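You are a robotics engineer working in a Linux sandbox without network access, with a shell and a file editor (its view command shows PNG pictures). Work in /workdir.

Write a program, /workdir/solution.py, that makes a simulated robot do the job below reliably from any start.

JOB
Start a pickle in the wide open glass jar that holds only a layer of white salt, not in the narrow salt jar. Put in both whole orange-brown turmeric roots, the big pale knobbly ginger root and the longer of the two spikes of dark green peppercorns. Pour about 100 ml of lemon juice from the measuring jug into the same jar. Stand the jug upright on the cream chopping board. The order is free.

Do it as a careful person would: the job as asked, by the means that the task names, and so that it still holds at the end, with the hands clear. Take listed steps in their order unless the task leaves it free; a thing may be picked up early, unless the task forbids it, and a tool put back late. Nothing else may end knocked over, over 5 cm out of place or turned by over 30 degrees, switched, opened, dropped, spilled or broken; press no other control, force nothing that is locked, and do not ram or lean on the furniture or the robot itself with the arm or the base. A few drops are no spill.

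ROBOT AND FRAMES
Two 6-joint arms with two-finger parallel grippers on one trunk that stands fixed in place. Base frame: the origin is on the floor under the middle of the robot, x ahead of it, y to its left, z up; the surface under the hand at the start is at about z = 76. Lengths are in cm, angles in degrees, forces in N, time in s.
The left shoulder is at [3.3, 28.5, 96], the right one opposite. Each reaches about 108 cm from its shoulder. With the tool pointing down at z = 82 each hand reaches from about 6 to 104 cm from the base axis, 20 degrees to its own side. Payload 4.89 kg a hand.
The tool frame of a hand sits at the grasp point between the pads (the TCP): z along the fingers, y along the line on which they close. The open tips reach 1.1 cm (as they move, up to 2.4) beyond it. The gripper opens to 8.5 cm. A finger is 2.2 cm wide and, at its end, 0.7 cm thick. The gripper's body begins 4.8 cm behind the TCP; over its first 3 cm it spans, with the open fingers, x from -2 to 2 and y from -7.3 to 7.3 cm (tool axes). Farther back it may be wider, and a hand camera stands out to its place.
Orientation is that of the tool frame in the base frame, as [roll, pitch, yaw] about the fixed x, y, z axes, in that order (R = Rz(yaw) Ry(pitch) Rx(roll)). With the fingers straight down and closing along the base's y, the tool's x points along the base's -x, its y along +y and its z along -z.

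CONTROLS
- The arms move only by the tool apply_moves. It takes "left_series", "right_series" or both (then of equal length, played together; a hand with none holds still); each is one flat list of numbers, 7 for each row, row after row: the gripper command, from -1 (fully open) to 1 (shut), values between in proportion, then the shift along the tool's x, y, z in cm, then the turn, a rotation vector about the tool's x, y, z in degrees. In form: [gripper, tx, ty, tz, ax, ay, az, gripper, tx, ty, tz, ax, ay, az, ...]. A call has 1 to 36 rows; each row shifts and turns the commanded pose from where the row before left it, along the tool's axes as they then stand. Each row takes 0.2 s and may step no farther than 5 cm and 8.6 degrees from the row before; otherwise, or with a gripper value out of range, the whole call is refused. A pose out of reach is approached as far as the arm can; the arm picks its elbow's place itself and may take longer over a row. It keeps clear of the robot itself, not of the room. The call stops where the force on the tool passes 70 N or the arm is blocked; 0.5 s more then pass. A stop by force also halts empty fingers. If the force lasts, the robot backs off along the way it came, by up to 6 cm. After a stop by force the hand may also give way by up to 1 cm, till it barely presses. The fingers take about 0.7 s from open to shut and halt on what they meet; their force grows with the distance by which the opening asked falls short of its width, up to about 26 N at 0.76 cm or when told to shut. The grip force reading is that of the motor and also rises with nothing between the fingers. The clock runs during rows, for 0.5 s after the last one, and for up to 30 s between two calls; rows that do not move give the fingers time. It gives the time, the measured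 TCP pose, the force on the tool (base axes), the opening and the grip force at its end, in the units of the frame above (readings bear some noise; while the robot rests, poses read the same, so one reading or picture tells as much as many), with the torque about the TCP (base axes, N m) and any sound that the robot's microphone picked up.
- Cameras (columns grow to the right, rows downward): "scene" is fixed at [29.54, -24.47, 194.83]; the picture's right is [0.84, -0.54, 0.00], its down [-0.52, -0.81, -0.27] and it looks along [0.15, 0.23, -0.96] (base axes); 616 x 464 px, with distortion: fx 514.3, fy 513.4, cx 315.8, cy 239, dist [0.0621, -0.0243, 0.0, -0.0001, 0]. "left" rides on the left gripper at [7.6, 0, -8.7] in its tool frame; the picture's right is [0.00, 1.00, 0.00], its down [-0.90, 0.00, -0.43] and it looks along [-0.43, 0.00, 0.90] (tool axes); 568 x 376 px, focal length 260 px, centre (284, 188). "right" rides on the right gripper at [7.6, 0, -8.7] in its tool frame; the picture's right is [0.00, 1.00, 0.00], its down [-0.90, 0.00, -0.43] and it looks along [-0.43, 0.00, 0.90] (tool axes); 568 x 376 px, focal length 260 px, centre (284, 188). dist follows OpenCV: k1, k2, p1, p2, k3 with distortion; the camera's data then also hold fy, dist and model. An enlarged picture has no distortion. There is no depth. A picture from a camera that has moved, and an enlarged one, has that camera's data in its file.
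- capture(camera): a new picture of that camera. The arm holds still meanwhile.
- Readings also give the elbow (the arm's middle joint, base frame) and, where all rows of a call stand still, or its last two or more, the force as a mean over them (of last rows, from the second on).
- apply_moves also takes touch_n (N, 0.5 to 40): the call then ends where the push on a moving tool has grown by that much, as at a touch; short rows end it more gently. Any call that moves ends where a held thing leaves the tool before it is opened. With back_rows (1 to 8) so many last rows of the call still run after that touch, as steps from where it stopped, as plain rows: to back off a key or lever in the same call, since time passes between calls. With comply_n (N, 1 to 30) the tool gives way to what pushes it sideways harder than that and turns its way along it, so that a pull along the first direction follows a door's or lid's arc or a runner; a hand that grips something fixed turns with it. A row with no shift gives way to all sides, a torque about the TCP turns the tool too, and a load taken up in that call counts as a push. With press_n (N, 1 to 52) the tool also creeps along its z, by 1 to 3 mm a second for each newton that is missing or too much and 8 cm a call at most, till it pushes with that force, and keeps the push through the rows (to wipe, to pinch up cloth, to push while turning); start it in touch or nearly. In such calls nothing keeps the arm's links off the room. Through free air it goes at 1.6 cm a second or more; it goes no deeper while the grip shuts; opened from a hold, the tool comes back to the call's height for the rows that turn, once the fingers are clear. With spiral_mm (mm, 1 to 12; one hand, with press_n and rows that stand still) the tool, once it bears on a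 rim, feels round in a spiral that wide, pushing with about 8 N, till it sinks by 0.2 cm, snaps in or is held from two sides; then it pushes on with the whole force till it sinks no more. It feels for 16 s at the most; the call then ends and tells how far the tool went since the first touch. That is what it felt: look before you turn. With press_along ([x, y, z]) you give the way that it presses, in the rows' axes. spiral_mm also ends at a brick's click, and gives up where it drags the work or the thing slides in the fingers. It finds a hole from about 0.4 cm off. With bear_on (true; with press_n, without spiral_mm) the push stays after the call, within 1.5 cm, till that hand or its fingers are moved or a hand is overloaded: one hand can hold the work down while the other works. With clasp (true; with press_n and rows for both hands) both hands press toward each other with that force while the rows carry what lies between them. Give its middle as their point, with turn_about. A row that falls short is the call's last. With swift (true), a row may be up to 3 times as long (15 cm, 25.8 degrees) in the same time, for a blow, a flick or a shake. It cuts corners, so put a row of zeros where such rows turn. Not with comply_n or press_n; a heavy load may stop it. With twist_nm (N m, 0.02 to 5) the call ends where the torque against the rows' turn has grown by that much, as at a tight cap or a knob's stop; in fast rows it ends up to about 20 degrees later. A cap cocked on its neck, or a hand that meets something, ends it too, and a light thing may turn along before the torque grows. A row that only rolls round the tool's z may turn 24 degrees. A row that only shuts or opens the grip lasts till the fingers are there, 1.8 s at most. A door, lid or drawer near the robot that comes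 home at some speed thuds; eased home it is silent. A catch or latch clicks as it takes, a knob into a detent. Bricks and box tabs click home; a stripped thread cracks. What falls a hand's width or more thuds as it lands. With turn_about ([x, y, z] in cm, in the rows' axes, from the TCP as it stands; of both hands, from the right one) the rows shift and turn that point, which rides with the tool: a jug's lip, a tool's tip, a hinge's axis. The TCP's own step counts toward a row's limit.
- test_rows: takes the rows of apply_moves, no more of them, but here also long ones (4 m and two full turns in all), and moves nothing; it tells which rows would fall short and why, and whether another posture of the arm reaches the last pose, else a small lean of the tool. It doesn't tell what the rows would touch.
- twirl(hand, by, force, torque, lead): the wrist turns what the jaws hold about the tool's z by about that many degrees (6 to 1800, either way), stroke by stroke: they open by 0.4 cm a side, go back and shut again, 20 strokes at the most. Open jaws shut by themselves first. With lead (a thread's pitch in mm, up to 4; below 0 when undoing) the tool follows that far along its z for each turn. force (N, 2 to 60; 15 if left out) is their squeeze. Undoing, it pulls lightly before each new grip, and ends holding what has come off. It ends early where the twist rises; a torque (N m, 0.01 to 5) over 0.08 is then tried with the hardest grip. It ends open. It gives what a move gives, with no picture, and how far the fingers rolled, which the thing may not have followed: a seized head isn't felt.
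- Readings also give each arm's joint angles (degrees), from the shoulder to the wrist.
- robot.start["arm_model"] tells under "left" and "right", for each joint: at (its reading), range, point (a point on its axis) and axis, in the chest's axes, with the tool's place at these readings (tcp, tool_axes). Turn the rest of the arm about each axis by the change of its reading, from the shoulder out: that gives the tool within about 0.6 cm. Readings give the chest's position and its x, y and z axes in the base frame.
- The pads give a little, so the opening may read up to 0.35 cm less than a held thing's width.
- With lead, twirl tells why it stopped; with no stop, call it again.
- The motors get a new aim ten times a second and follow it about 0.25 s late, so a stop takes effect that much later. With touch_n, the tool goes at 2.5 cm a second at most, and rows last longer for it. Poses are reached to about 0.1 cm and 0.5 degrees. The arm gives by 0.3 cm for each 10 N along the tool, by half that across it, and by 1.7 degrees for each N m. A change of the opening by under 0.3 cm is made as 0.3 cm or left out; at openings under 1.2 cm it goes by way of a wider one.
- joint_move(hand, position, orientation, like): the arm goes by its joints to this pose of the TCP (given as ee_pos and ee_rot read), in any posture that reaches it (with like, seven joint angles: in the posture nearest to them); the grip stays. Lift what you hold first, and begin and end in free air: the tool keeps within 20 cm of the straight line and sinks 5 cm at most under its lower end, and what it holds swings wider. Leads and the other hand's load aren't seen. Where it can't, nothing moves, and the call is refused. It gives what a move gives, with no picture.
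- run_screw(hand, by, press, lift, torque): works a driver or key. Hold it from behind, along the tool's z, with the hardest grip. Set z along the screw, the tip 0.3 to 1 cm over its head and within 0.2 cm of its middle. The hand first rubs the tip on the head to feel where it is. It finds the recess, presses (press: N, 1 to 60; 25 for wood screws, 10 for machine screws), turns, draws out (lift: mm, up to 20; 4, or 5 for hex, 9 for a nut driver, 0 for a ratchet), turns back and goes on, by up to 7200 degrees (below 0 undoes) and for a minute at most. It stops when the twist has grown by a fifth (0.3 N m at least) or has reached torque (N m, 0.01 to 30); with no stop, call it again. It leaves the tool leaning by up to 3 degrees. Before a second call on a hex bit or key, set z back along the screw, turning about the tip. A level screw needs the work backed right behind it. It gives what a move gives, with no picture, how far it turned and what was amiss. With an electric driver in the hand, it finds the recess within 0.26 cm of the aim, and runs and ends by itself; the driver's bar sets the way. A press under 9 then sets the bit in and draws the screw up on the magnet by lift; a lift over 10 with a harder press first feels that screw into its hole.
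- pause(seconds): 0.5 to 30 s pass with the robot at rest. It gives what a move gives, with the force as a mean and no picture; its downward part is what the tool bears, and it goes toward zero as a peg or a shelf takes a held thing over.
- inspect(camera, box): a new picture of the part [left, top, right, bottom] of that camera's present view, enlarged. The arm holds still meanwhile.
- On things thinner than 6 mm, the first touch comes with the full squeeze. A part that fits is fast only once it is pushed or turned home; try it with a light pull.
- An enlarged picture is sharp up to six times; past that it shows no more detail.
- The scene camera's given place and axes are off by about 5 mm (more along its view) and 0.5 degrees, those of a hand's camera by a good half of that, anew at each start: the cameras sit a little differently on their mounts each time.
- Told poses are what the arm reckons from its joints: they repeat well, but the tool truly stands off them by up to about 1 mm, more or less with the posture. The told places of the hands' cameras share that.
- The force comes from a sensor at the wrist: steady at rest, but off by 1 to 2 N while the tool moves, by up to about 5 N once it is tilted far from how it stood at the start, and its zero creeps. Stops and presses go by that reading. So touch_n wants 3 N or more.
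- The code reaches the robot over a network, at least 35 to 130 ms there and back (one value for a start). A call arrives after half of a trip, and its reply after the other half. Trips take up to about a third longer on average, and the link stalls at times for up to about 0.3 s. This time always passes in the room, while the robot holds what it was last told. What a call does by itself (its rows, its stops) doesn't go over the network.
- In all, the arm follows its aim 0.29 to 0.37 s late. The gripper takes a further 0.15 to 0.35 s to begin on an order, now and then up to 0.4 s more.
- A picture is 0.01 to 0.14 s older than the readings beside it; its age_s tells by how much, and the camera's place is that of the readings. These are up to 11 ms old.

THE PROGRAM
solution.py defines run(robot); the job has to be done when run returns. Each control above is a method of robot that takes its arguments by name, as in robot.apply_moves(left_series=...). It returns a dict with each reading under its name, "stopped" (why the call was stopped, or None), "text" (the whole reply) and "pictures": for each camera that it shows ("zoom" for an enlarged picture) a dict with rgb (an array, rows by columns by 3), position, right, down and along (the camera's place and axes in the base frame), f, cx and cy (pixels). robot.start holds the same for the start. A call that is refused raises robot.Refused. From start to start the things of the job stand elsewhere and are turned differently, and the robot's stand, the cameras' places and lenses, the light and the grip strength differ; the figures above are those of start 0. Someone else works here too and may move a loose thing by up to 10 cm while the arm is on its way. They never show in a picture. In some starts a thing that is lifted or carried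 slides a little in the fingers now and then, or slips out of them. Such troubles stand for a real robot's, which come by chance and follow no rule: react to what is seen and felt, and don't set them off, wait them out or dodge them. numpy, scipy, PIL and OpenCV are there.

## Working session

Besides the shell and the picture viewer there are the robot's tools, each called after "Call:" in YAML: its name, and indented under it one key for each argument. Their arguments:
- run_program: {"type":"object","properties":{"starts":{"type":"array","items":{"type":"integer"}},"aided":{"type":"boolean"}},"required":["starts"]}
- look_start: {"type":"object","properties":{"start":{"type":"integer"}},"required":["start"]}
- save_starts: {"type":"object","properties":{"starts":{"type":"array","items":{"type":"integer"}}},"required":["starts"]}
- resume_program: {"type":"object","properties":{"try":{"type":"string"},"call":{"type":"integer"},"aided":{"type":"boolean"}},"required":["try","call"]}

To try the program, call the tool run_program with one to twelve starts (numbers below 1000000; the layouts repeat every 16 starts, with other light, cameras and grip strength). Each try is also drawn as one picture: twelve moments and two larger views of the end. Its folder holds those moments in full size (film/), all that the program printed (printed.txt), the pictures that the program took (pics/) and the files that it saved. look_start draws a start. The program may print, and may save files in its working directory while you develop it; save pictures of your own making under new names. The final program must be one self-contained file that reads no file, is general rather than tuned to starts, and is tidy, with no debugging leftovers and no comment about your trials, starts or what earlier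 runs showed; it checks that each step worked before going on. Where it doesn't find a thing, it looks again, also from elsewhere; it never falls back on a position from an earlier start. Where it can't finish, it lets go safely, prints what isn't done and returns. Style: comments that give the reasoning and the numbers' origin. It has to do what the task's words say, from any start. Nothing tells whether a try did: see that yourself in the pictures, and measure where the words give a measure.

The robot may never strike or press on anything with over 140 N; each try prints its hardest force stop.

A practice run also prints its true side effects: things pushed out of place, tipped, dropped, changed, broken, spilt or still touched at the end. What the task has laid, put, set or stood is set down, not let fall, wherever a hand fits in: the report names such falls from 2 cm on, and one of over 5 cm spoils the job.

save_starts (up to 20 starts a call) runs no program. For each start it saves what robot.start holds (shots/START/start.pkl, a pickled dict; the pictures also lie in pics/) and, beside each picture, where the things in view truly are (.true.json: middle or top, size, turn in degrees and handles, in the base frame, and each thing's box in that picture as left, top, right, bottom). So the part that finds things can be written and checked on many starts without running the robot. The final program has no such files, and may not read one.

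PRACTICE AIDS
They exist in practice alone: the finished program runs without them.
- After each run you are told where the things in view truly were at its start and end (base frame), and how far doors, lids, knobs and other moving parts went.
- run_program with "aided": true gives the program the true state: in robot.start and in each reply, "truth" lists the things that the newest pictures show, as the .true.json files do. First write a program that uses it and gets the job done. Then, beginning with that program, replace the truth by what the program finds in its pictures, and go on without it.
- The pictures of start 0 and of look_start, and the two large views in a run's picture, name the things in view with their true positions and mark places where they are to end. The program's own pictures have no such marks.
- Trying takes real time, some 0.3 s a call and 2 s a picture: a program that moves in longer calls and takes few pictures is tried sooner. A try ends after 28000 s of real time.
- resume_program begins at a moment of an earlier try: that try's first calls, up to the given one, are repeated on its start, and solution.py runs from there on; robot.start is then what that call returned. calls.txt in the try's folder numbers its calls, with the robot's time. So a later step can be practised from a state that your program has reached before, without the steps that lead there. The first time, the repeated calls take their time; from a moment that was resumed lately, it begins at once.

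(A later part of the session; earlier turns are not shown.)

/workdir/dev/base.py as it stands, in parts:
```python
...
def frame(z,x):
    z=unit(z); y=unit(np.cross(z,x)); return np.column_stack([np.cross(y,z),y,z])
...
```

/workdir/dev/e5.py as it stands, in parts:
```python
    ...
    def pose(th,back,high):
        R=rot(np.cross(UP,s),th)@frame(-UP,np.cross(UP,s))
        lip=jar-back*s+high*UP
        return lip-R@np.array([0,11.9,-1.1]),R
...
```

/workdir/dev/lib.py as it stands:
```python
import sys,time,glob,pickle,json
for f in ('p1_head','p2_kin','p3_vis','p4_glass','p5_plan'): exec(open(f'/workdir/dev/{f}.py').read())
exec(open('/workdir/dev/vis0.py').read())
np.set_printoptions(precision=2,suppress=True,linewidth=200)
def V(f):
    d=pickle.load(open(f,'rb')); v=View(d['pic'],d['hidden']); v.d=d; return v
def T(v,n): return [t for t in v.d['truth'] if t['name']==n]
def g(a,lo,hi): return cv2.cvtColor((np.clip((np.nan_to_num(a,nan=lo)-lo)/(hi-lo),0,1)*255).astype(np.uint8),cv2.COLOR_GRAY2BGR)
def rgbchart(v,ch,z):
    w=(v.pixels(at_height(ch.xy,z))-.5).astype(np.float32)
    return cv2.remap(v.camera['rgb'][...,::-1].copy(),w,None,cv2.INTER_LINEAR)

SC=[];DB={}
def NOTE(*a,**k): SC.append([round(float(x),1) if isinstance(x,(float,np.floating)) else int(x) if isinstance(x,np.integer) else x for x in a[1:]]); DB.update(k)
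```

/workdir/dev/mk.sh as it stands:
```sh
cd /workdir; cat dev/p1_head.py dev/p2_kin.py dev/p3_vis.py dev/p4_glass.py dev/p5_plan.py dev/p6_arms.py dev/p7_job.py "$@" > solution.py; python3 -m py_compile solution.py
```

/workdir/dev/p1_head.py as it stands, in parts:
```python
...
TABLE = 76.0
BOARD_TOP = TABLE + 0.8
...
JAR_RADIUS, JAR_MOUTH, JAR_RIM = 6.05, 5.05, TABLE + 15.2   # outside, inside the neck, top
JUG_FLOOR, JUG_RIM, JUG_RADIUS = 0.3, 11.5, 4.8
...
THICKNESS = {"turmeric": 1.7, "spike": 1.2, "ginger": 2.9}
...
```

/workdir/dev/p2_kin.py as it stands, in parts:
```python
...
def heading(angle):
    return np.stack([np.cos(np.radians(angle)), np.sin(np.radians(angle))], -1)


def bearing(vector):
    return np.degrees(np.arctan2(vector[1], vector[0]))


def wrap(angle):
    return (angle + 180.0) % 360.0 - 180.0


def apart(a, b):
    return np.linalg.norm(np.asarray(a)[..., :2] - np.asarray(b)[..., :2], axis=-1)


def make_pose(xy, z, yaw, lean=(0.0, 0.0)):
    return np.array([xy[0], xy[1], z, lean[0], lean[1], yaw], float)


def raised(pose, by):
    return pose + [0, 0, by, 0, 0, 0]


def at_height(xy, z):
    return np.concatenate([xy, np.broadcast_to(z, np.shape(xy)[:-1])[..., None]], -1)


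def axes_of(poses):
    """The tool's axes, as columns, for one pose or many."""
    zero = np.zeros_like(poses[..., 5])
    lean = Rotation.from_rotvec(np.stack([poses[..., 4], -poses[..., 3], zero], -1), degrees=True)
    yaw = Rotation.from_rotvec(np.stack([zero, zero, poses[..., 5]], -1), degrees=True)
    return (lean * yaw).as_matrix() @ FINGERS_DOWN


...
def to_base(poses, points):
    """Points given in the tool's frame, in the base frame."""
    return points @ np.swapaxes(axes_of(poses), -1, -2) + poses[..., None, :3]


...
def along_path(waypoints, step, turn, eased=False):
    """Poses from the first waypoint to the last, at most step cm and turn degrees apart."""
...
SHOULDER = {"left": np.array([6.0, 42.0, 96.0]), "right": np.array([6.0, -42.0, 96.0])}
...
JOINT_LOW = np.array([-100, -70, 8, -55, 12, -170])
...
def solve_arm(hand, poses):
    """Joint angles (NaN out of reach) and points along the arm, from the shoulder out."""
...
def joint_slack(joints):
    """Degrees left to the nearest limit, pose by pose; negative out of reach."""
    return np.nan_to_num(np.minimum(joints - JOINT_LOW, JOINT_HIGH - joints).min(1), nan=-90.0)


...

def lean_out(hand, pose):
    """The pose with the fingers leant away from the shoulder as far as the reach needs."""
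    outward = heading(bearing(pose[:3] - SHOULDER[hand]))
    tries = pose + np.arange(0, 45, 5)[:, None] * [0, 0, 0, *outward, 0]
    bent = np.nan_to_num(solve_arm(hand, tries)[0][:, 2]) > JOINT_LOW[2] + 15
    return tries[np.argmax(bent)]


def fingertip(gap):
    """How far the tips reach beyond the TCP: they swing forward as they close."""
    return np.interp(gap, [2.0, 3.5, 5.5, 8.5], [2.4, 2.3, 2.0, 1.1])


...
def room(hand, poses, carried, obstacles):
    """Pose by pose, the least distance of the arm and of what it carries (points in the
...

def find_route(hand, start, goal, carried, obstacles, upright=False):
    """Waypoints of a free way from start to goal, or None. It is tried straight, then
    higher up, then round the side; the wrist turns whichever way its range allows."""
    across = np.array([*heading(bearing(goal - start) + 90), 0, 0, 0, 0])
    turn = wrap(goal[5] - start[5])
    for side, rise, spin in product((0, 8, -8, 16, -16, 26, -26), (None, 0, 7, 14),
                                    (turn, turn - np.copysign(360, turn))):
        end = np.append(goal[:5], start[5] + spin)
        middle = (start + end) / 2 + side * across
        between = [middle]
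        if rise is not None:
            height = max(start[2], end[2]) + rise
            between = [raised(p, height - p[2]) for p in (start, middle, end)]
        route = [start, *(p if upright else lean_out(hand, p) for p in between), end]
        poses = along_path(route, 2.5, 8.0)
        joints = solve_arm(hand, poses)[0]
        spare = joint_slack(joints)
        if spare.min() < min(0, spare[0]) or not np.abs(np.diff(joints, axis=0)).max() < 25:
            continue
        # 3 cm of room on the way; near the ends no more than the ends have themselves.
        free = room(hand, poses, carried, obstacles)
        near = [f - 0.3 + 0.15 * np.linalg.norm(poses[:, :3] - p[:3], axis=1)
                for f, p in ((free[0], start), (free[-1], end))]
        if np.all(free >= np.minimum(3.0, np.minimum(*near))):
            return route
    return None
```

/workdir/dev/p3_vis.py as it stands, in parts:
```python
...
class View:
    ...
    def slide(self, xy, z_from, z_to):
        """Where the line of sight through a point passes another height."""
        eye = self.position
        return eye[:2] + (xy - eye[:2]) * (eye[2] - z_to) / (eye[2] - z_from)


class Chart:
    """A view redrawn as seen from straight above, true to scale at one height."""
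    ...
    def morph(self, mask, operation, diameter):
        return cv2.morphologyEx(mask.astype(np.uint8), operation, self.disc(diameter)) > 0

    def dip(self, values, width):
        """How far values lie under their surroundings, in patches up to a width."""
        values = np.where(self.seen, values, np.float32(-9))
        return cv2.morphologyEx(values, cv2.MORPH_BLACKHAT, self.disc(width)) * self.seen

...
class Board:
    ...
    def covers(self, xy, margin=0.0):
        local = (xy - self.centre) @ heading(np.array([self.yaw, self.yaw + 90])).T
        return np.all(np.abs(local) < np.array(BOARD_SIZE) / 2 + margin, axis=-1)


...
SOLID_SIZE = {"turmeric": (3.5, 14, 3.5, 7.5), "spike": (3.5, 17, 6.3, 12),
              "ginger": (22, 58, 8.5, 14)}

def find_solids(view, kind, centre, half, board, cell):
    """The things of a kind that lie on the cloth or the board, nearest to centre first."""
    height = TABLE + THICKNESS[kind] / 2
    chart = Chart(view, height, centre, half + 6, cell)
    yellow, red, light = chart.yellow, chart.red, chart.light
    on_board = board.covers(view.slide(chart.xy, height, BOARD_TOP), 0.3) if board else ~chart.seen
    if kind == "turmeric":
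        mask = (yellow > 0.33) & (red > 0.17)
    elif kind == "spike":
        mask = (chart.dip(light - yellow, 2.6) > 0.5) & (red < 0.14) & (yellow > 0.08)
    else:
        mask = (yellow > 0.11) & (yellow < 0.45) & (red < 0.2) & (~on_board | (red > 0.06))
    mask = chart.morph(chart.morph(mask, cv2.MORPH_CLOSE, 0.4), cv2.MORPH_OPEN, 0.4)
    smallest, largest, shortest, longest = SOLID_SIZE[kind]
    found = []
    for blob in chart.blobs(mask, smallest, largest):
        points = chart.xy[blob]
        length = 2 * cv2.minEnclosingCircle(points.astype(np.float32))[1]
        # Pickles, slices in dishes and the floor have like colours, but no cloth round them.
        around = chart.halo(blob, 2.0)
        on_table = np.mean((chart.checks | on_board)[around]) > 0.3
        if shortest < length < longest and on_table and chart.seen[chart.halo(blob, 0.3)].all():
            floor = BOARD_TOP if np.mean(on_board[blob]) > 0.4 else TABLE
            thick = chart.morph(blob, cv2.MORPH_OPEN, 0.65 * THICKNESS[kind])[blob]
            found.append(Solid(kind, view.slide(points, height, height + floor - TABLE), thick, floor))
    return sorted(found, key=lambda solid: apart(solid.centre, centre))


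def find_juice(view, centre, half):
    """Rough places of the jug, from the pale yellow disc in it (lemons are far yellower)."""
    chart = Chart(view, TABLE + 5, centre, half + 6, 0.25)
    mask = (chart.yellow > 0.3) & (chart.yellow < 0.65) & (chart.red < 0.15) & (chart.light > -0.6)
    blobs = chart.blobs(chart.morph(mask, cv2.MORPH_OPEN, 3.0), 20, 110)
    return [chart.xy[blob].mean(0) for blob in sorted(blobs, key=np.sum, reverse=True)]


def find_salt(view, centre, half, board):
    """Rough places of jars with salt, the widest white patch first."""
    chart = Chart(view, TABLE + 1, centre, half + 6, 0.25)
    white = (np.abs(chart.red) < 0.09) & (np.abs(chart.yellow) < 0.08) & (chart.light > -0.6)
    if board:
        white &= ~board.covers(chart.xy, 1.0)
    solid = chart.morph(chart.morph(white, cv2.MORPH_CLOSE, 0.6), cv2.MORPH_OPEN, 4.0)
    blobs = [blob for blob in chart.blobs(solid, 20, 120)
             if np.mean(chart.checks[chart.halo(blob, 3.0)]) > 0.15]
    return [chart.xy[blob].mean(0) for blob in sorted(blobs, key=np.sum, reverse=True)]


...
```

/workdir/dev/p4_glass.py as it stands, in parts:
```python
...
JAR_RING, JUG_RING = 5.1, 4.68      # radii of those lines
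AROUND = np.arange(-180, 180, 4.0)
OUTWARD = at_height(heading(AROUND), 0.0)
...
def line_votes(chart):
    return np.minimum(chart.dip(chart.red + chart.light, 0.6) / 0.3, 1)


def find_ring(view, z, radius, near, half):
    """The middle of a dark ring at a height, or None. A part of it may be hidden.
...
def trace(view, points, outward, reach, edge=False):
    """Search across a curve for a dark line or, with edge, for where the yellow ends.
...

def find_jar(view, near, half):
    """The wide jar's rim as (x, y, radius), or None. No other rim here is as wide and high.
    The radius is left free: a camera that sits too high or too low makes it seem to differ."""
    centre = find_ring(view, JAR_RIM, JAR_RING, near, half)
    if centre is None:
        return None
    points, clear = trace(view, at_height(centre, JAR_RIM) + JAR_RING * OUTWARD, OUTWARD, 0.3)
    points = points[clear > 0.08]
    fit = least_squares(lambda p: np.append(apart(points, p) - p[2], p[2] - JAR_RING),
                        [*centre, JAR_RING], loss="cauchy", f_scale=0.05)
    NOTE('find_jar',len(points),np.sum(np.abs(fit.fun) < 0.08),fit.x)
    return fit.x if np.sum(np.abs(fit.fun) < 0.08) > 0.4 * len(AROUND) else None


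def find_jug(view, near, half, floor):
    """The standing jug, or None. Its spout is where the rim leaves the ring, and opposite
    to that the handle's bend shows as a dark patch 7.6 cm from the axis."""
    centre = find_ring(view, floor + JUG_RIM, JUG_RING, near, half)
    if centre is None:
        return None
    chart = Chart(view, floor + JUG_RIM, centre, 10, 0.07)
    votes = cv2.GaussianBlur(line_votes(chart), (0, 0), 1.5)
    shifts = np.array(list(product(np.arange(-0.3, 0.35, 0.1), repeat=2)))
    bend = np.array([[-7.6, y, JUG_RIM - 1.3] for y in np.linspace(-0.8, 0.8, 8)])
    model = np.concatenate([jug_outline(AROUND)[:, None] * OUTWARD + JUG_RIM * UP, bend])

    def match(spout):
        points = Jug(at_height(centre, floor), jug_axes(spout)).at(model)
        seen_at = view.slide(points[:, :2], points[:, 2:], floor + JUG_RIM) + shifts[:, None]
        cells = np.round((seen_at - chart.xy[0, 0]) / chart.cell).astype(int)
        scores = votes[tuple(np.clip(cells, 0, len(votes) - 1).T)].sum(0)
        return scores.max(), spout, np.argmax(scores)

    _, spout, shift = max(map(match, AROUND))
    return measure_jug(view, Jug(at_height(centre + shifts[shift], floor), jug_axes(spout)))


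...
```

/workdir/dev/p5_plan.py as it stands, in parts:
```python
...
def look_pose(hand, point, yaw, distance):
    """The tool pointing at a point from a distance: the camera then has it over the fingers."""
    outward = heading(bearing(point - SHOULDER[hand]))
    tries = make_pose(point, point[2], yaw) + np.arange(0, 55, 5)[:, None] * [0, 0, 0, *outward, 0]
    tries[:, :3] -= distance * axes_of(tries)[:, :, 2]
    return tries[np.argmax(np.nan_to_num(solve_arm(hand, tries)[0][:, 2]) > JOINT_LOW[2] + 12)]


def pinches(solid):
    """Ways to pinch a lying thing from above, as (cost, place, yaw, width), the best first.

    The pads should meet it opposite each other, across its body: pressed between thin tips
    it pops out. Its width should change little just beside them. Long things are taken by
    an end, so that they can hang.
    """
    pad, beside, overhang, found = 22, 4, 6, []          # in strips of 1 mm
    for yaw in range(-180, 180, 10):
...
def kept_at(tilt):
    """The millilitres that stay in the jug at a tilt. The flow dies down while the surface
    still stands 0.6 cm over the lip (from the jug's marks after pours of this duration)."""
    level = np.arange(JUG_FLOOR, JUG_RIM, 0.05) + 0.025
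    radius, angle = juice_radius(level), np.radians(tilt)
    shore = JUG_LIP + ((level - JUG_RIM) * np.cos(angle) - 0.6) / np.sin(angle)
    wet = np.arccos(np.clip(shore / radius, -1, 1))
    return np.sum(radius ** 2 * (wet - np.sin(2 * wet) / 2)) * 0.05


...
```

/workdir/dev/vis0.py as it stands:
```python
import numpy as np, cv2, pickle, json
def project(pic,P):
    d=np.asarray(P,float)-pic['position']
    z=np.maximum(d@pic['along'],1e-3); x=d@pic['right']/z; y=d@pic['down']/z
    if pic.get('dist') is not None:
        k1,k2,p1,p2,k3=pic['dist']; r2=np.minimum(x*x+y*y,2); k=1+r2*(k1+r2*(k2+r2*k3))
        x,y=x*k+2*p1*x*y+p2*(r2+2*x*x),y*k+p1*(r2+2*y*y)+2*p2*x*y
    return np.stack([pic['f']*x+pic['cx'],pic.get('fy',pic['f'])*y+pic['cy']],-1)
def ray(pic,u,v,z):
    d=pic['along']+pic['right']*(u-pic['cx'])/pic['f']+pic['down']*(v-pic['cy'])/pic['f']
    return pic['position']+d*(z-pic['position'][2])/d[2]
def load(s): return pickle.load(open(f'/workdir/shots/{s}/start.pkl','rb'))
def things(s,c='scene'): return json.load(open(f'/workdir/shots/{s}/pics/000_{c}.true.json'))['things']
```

View /workdir/v/m.png

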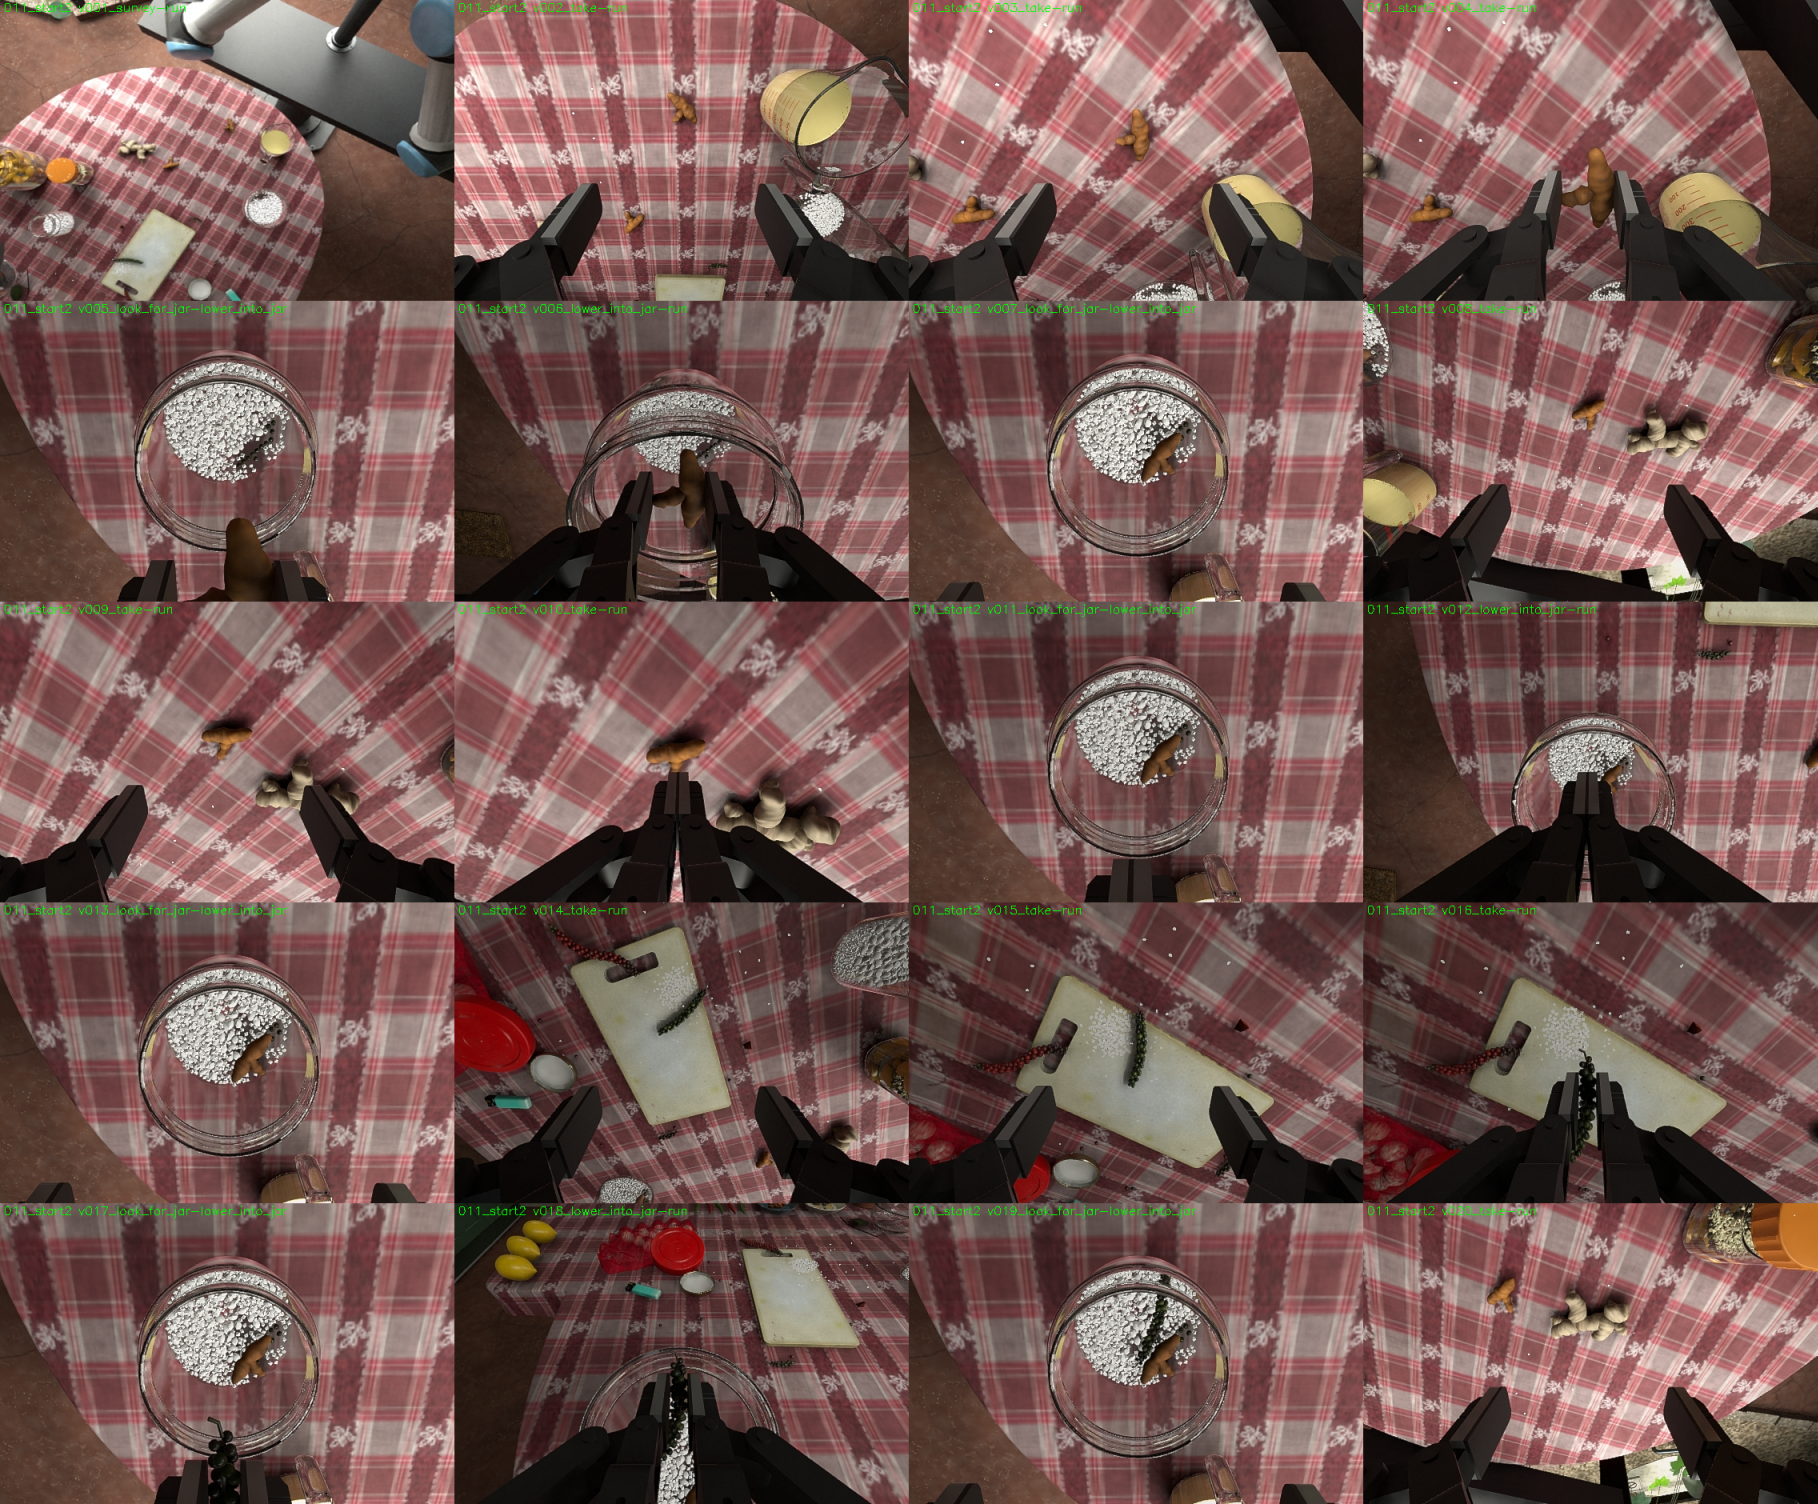

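```bash
cd /workdir/dev; python3 - <<'EOF'
import re
s=open('p4_glass.py').read()
a=s.index('def find_jar('); b=s.index('def find_jug(')
s=s[:a]+'''def find_jar(view, near, half):
    """The wide jar's rim as (x, y, radius), or None. No other rim here is as wide and high.
    The radius is left free: a camera that sits too high or too low makes it seem to differ."""
    centre = find_ring(view, JAR_RIM, JAR_RING, near, half)
    if centre is None:
        return None
    ring = np.append(centre, JAR_RING)
    for reach in (0.4, 0.3, 0.15):
        points, clear = trace(view, at_height(ring[:2], JAR_RIM) + ring[2] * OUTWARD, OUTWARD, reach)
        points = points[clear > 0.08]
        fit = least_squares(lambda p: np.append(apart(points, p) - p[2], 0.2 * (p[2] - JAR_RING)),
                            ring, loss="cauchy", f_scale=0.05)
        ring = fit.x
    NOTE('find_jar',len(points),np.sum(np.abs(fit.fun) < 0.08),fit.x)
    enough = np.sum(np.abs(fit.fun) < 0.08) > 0.4 * len(AROUND)
    return ring if enough and abs(ring[2] - JAR_RING) < 0.3 else None


def camera_error(looks):
    """How far a hand's camera sits off its told place, in the tool frame.

    Each look is (tool axes, told place, rim as found). From whichever side, the rim is
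    truly in one place and of its known size. The mount is good to about 0.5 cm.
    """
    def misfit(p):
        off = [0.1 * p[:3]]
        for axes, told, ring in looks:
            eye = told + axes @ p[:3]
            scale = (eye[2] - JAR_RIM) / (told[2] - JAR_RIM)
            off += [eye[:2] + scale * (ring[:2] - told[:2]) - p[3:], [2 * (scale * ring[2] - JAR_RING)]]
        return np.concatenate(off)

    return least_squares(misfit, [0, 0, 0, *looks[0][2][:2]]).x[:3]


'''+s[b:]
open('p4_glass.py','w').write(s)

s=open('p2_kin.py').read()
a=s.index('def lean_out('); b=s.index('def fingertip(')
s=s[:a]+'''def first_in_reach(hand, poses):
    """The first of some poses at which the elbow is still well bent."""
    return poses[np.argmax(np.nan_to_num(solve_arm(hand, poses)[0][:, 2]) > JOINT_LOW[2] + 12)]


def leaning_out(hand, pose):
    """The pose with the fingers leant ever farther away from the shoulder, which adds reach."""
    outward = heading(bearing(pose[:3] - SHOULDER[hand]))
    return pose + np.arange(0, 55, 5)[:, None] * [0, 0, 0, *outward, 0]


'''+s[b:]
a=s.index('def find_route(')
s=s[:a]+'''def find_route(hand, start, goal, carried, obstacles, upright=False, not_over=None):
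    """Waypoints of a free way from start to goal, or None.

    A short way may be straight. A long one goes up till all that is carried is higher than
    the jar, wherever that now stands, and if need be higher still or round the side. The
    wrist turns whichever way its range allows.
    """
    cruise = JAR_RIM + 3 + start[2] - to_base(start, carried)[:, 2].min()
    across = np.array([*heading(bearing(goal - start) + 90), 0, 0, 0, 0])
    turn = wrap(goal[5] - start[5])
    heights = [TABLE] * int(apart(start, goal) < 12) + [cruise, cruise + 7, cruise + 14]

    def lifted(pose, height):
        top = raised(pose, max(height - pose[2], 0))
        return first_in_reach(hand, np.linspace(top, pose, 12) if upright else leaning_out(hand, top))

    for side, height, spin in product((0, 8, -8, 16, -16, 26, -26), heights,
                                      (turn, turn - np.copysign(360, turn))):
        end = np.append(goal[:5], start[5] + spin)
        middle = (start + end) / 2 + side * across
        between = (start, middle, end) if height > TABLE else (middle,)
        route = [start, *(lifted(pose, height) for pose in between), end]
        poses = along_path(route, 2.5, 8.0)
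        joints = solve_arm(hand, poses)[0]
        spare = joint_slack(joints)
        if spare.min() < min(0, spare[0]) or not np.abs(np.diff(joints, axis=0)).max() < 25:
            continue
        free = room(hand, poses, carried, obstacles)
        if not_over is not None:
            free = np.minimum(free, apart(poses, not_over) - JUG_RADIUS)
        # 3 cm of room on the way; near the ends no more than the ends have themselves.
        near = [f - 0.3 + 0.15 * np.linalg.norm(poses[:, :3] - p[:3], axis=1)
                for f, p in ((free[0], start), (free[-1], end))]
        if np.all(free >= np.minimum(3.0, np.minimum(*near))):
            return route
    return None
'''
open('p2_kin.py','w').write(s)

s=open('p5_plan.py').read()
a=s.index('    outward = heading(bearing(point - SHOULDER[hand]))'); b=s.index('def pinches(')
s=s[:a]+'''    poses = leaning_out(hand, make_pose(point, point[2], yaw))
    poses[:, :3] -= distance * axes_of(poses)[:, :, 2]
    return first_in_reach(hand, poses)


'''+s[b:]
s=s.replace('* np.cos(angle) - 0.6)','* np.cos(angle) - 0.8)').replace('stands 0.6 cm over','stands 0.8 cm over')
open('p5_plan.py','w').write(s)
EOF
cat > t.py <<'EOF'
exec(open('/workdir/dev/lib.py').read())
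for r in ('009_start0','011_start1','011_start2'):
  for f in sorted(glob.glob(f'runs/{r}/v*lower_into*')):
    v=V(f); t=T(v,'wide jar')[0]; SC.clear(); j=find_jar(v,np.array(t['centre'][:2]),3)
    rg=find_ring(v,JAR_RIM,JAR_RING,np.array(t['centre'][:2]),1.2)
    print(f[5:30],v.d['camera'],j is not None and j-[*t['centre'][:2],0],SC[0][:2] if SC else '', rg is not None and rg-t['centre'][:2], [find_ring(v,JAR_RIM,JAR_RING,np.array(t['centre'][:2])+5*heading(a),1.2) is not None for a in (0,90,180,270)])
EOF
cd ..; python3 dev/t.py
```

```text
009_start0/v005_look_for_ left [-0.14 -0.15  5.02] [58, 58] [-0.16 -0.16] [False, False, False, False]
009_start0/v006_lower_int left False [17, 17] [-0.3  -0.23] [False, False, False, False]
009_start0/v007_look_for_ left [-0.18 -0.15  5.03] [85, 81] [-0.16 -0.16] [False, False, False, False]
009_start0/v011_look_for_ left [-0.17 -0.18  5.03] [60, 59] [-0.16 -0.16] [False, False, False, False]
009_start0/v012_lower_int left False [24, 15] [-0.3  -0.23] [False, False, False, False]
009_start0/v013_look_for_ left [-0.21 -0.14  5.03] [84, 83] [-0.16 -0.09] [False, False, False, False]
009_start0/v020_look_for_ left [-0.16 -0.17  5.03] [60, 59] [-0.16 -0.16] [False, False, False, False]
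009_start0/v021_lower_int left False  False [False, False, False, False]
009_start0/v022_look_for_ left [-0.19 -0.15  5.02] [84, 81] [-0.16 -0.09] [False, False, False, False]
011_start1/v005_look_for_ right False [47, 29] [0.4  0.75] [False, False, False, False]
011_start1/v006_lower_int right False [25, 23] [-0.16 -0.23] [False, False, False, False]
011_start1/v007_look_for_ right [-0.12  0.03  4.94] [79, 75] [-0.09  0.26] [False, False, False, False]
011_start1/v011_look_for_ right False [55, 31] [0.4  0.75] [False, False, False, False]
011_start1/v012_lower_int right False [9, 9] [-0.23 -0.16] [False, False, False, False]
011_start1/v013_look_for_ right [-0.12  0.01  4.95] [79, 77] [-0.09  0.19] [False, False, False, False]
011_start1/v017_look_for_ right False [57, 31] [0.4  0.75] [False, False, False, False]
011_start1/v018_lower_int right False [13, 12] [-0.37 -0.44] [False, False, False, False]
011_start1/v019_look_for_ right [-0.12  0.01  4.95] [81, 78] [-0.09  0.19] [False, False, False, False]
011_start1/v023_look_for_ left [0.48 0.12 5.08] [57, 54] [0.47 0.12] [False, False, False, False]
011_start1/v024_lower_int left False  False [False, False, False, False]
011_start1/v025_look_for_ left [0.47 0.18 5.1 ] [63, 63] [0.47 0.12] [False, False, False, False]
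011_start2/v005_look_for_ right [0.37 0.2  5.18] [65, 62] [0.47 0.26] [False, False, False, False]
011_start2/v006_lower_int right False [23, 15] [0.26 0.26] [False, False, False, False]
011_start2/v007_look_for_ right [0.36 0.21 5.17] [87, 81] [0.4  0.26] [False, False, False, False]
011_start2/v011_look_for_ right [0.33 0.2  5.18] [63, 60] [0.47 0.26] [False, False, False, False]
011_start2/v012_lower_int right [-0.06  0.2   5.37] [37, 38] [0.26 0.19] [False, False, False, False]
011_start2/v013_look_for_ right [0.36 0.19 5.16] [84, 79] [0.4  0.26] [False, False, False, False]
011_start2/v017_look_for_ right [0.33 0.22 5.18] [64, 61] [0.4  0.26] [False, False, False, False]
011_start2/v018_lower_int right False [22, 23] [0.19 0.26] [False, False, False, False]
011_start2/v019_look_for_ right [0.32 0.21 5.17] [85, 78] [0.33 0.26] [False, False, False, False]
011_start2/v023_look_for_ right [-0.3   0.14  5.2 ] [69, 67] [-0.3   0.26] [False, False, False, False]
011_start2/v024_lower_int right False  False [False, False, False, False]
011_start2/v025_look_for_ right [-0.32  0.14  5.18] [82, 74] [-0.3   0.12] [False, False, False, False]
```

```bash
cd /workdir; cat > dev/t.py <<'EOF'
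exec(open('/workdir/dev/lib.py').read())
out=[]
for f in ['runs/011_start1/v005*','runs/011_start1/v007*','runs/011_start2/v005*']:
    v=V(glob.glob(f)[0]); t=T(v,'wide jar')[0]; c=np.array(t['centre'][:2])
    ch=Chart(v,JAR_RIM,c,7.5,.03); a=rgbchart(v,ch,JAR_RIM); b=g(line_votes(ch),0,1)
    for im in (a,b): cv2.circle(im,(250,250),int(5.1/.03),(0,255,0),1)
    out.append(np.vstack([a,b]))
cv2.imwrite('v/m.png',np.hstack(out))
EOF
python3 dev/t.py
```

```text
(no output)
```

View /workdir/v/m.png

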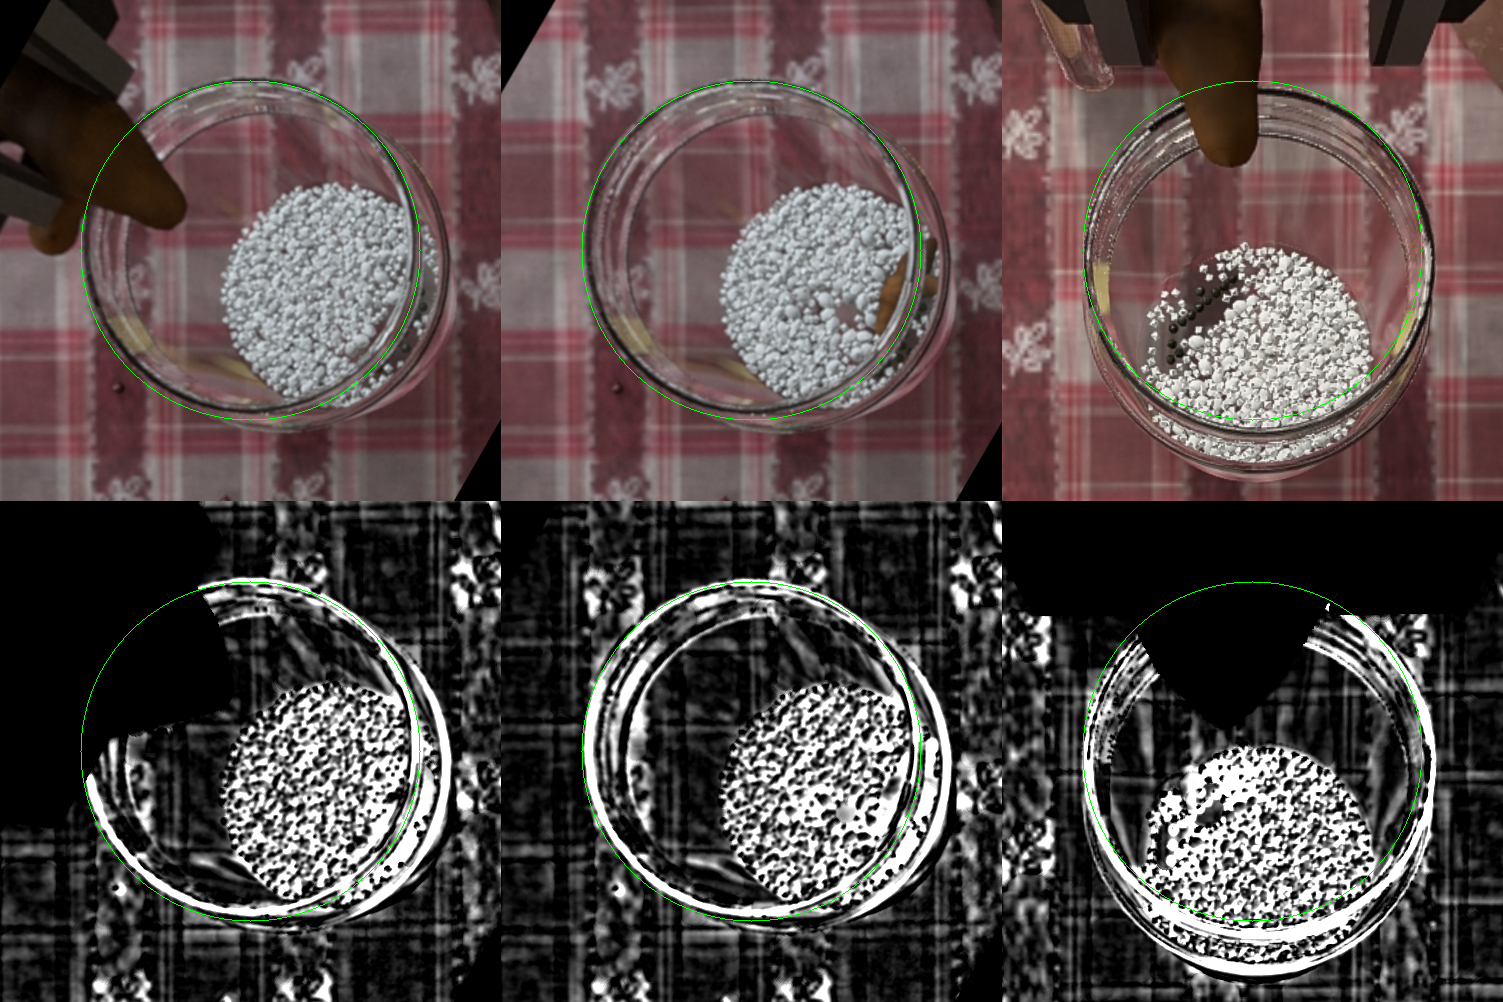

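```bash
cd /workdir/dev; python3 - <<'EOF'
s=open('p4_glass.py').read()
a=s.index('def find_jar('); b=s.index('def camera_error(')
s=s[:a]+'''def find_jar(view, near, half):
    """The wide jar's rim as (x, y, radius), or None. No other rim here is as wide and high.
    The radius is left free: a camera that sits too high or too low makes it seem to differ."""
    best, most = None, 0.4 * len(AROUND)
    for radius in JAR_RING + np.array([0, -0.15, 0.15]):
        centre = find_ring(view, JAR_RIM, radius, near, half)
        if centre is None:
            continue
        ring = np.append(centre, radius)
        for reach in (0.3, 0.15):
            curve = at_height(ring[:2], JAR_RIM) + ring[2] * OUTWARD
            points, clear = trace(view, curve, OUTWARD, reach)
            fit = least_squares(lambda p: np.append(apart(points[clear > 0.08], p) - p[2], p[2] - radius),
                                ring, loss="cauchy", f_scale=0.05)
            ring = fit.x
        on_ring = np.sum(np.abs(fit.fun) < 0.08)
        NOTE('find_jar',on_ring,fit.x)
        if on_ring > most:
            best, most = ring, on_ring
    return best


'''+s[b:]
open('p4_glass.py','w').write(s)

s=open('p3_vis.py').read()
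old=s[s.index('def find_solids('):s.index('    smallest, largest, shortest, longest = SOLID_SIZE[kind]')]
new='''def coloured(chart, kind, on_board):
    """Where a chart has the colour of a kind. The board is as yellow as ginger, but greener."""
    yellow, red, light = chart.yellow, chart.red, chart.light
    if kind == "turmeric":
        mask = (yellow > 0.33) & (red > 0.17)
    elif kind == "spike":
        mask = (chart.dip(light - yellow, 2.6) > 0.5) & (red < 0.14) & (yellow > 0.08)
    else:
        mask = (yellow > 0.11) & (yellow < 0.45) & (red < np.where(on_board, 0.2, 0.2)) & (~on_board | (red > 0.06))
    return chart.morph(chart.morph(mask, cv2.MORPH_CLOSE, 0.4), cv2.MORPH_OPEN, 0.4)


def find_solids(view, kind, centre, half, board):
    """The things of a kind that lie on the cloth or the board, nearest to centre first."""
    height = TABLE + THICKNESS[kind] / 2
    chart = Chart(view, height, centre, half + 6, 0.08 if half < 30 else 0.2)
    on_board = board.covers(view.slide(chart.xy, height, BOARD_TOP), 0.3)
    mask = coloured(chart, kind, on_board)
'''.replace('(red < np.where(on_board, 0.2, 0.2))','(red < 0.2)')
s=s.replace(old,new)
s=s.replace('''def find_juice(''','''def newly_in_jar(before, after, kind, jar):
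    """The area in cm^2 on the jar's floor that has taken on a kind's colour."""
    charts = [Chart(view, TABLE + 2.5, jar, 9, 0.08) for view in (before, after)]
    old, new = (coloured(chart, kind, np.False_) for chart in charts)
    return np.sum(new & ~old & (apart(charts[0].xy, jar) < JAR_RADIUS + 0.5)) * 0.08 ** 2


def find_juice(''')
s=s.replace('''    if board:
        white &= ~board.covers(chart.xy, 1.0)
''','''    white &= ~board.covers(chart.xy, 1.0)
''')
open('p3_vis.py','w').write(s)
EOF
cat > t.py <<'EOF'
exec(open('/workdir/dev/lib.py').read())
for r in ('009_start0','011_start1','011_start2'):
  F=sorted(glob.glob(f'runs/{r}/v*look_for_jar*'))
  for f in F:
    v=V(f); t=T(v,'wide jar')[0]; SC.clear(); t0=time.time(); j=find_jar(v,np.array(t['centre'][:2]),3)
    print(f[5:30],v.d['camera'],j is not None and j-[*t['centre'][:2],0],[s[0] for s in SC],round(time.time()-t0,2))
  for a,b in zip(F[::2],F[1::2]): print([round(newly_in_jar(V(a),V(b),k,np.array(t['centre'][:2])),1) for k in THICKNESS])
EOF
cd ..; python3 dev/t.py
```

```text
009_start0/v005_look_for_ left [-0.15 -0.15  5.02] [58, 58, 36] 0.05
009_start0/v007_look_for_ left [-0.18 -0.16  5.03] [82, 81, 85] 0.04
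009_start0/v011_look_for_ left [-0.17 -0.19  5.03] [59, 58, 39] 0.04
009_start0/v013_look_for_ left [-0.21 -0.14  5.03] [83, 83, 37] 0.04
009_start0/v020_look_for_ left [-0.16 -0.18  5.03] [59, 59, 32] 0.04
009_start0/v022_look_for_ left [-0.2  -0.15  5.02] [83, 81, 30] 0.04
009_start0/v028_look_for_ left False [] 0.03
[np.float64(5.3), np.float64(0.0), np.float64(1.5)]
[np.float64(2.2), np.float64(0.3), np.float64(2.0)]
[np.float64(5.3), np.float64(3.6), np.float64(31.9)]
011_start1/v005_look_for_ right [-0.16  0.01  4.96] [30, 55, 27] 0.05
011_start1/v007_look_for_ right [-0.12  0.04  4.94] [74, 75, 47] 0.04
011_start1/v011_look_for_ right [-0.14  0.    4.96] [29, 56, 28] 0.05
011_start1/v013_look_for_ right [-0.13  0.01  4.95] [78, 77, 46] 0.04
011_start1/v017_look_for_ right [-0.14  0.01  4.95] [32, 58, 30] 0.05
011_start1/v019_look_for_ right [-0.12  0.01  4.95] [78, 78, 46] 0.04
011_start1/v023_look_for_ left [0.48 0.12 5.08] [53, 53, 52] 0.04
011_start1/v025_look_for_ left [0.47 0.18 5.1 ] [62, 61, 62] 0.04
[np.float64(1.5), np.float64(0.1), np.float64(0.1)]
[np.float64(0.2), np.float64(0.3), np.float64(0.2)]
[np.float64(0.2), np.float64(5.0), np.float64(4.6)]
[np.float64(0.2), np.float64(0.6), np.float64(0.5)]
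011_start2/v005_look_for_ right [0.37 0.2  5.18] [62, 58, 63] 0.04
011_start2/v007_look_for_ right [0.36 0.21 5.16] [81, 52, 80] 0.04
011_start2/v011_look_for_ right [0.34 0.2  5.18] [61, 60, 60] 0.04
011_start2/v013_look_for_ right [0.36 0.19 5.16] [79, 49, 77] 0.04
011_start2/v017_look_for_ right [0.33 0.22 5.18] [61, 61, 60] 0.05
011_start2/v019_look_for_ right [0.32 0.21 5.17] [79, 48, 77] 0.04
011_start2/v023_look_for_ right [-0.3   0.14  5.2 ] [67, 45, 68] 0.04
011_start2/v025_look_for_ right [-0.32  0.14  5.18] [74, 44, 74] 0.04
[np.float64(7.0), np.float64(0.3), np.float64(0.3)]
[np.float64(0.1), np.float64(0.0), np.float64(0.0)]
[np.float64(0.3), np.float64(5.5), np.float64(4.9)]
[np.float64(0.2), np.float64(17.1), np.float64(37.2)]
```

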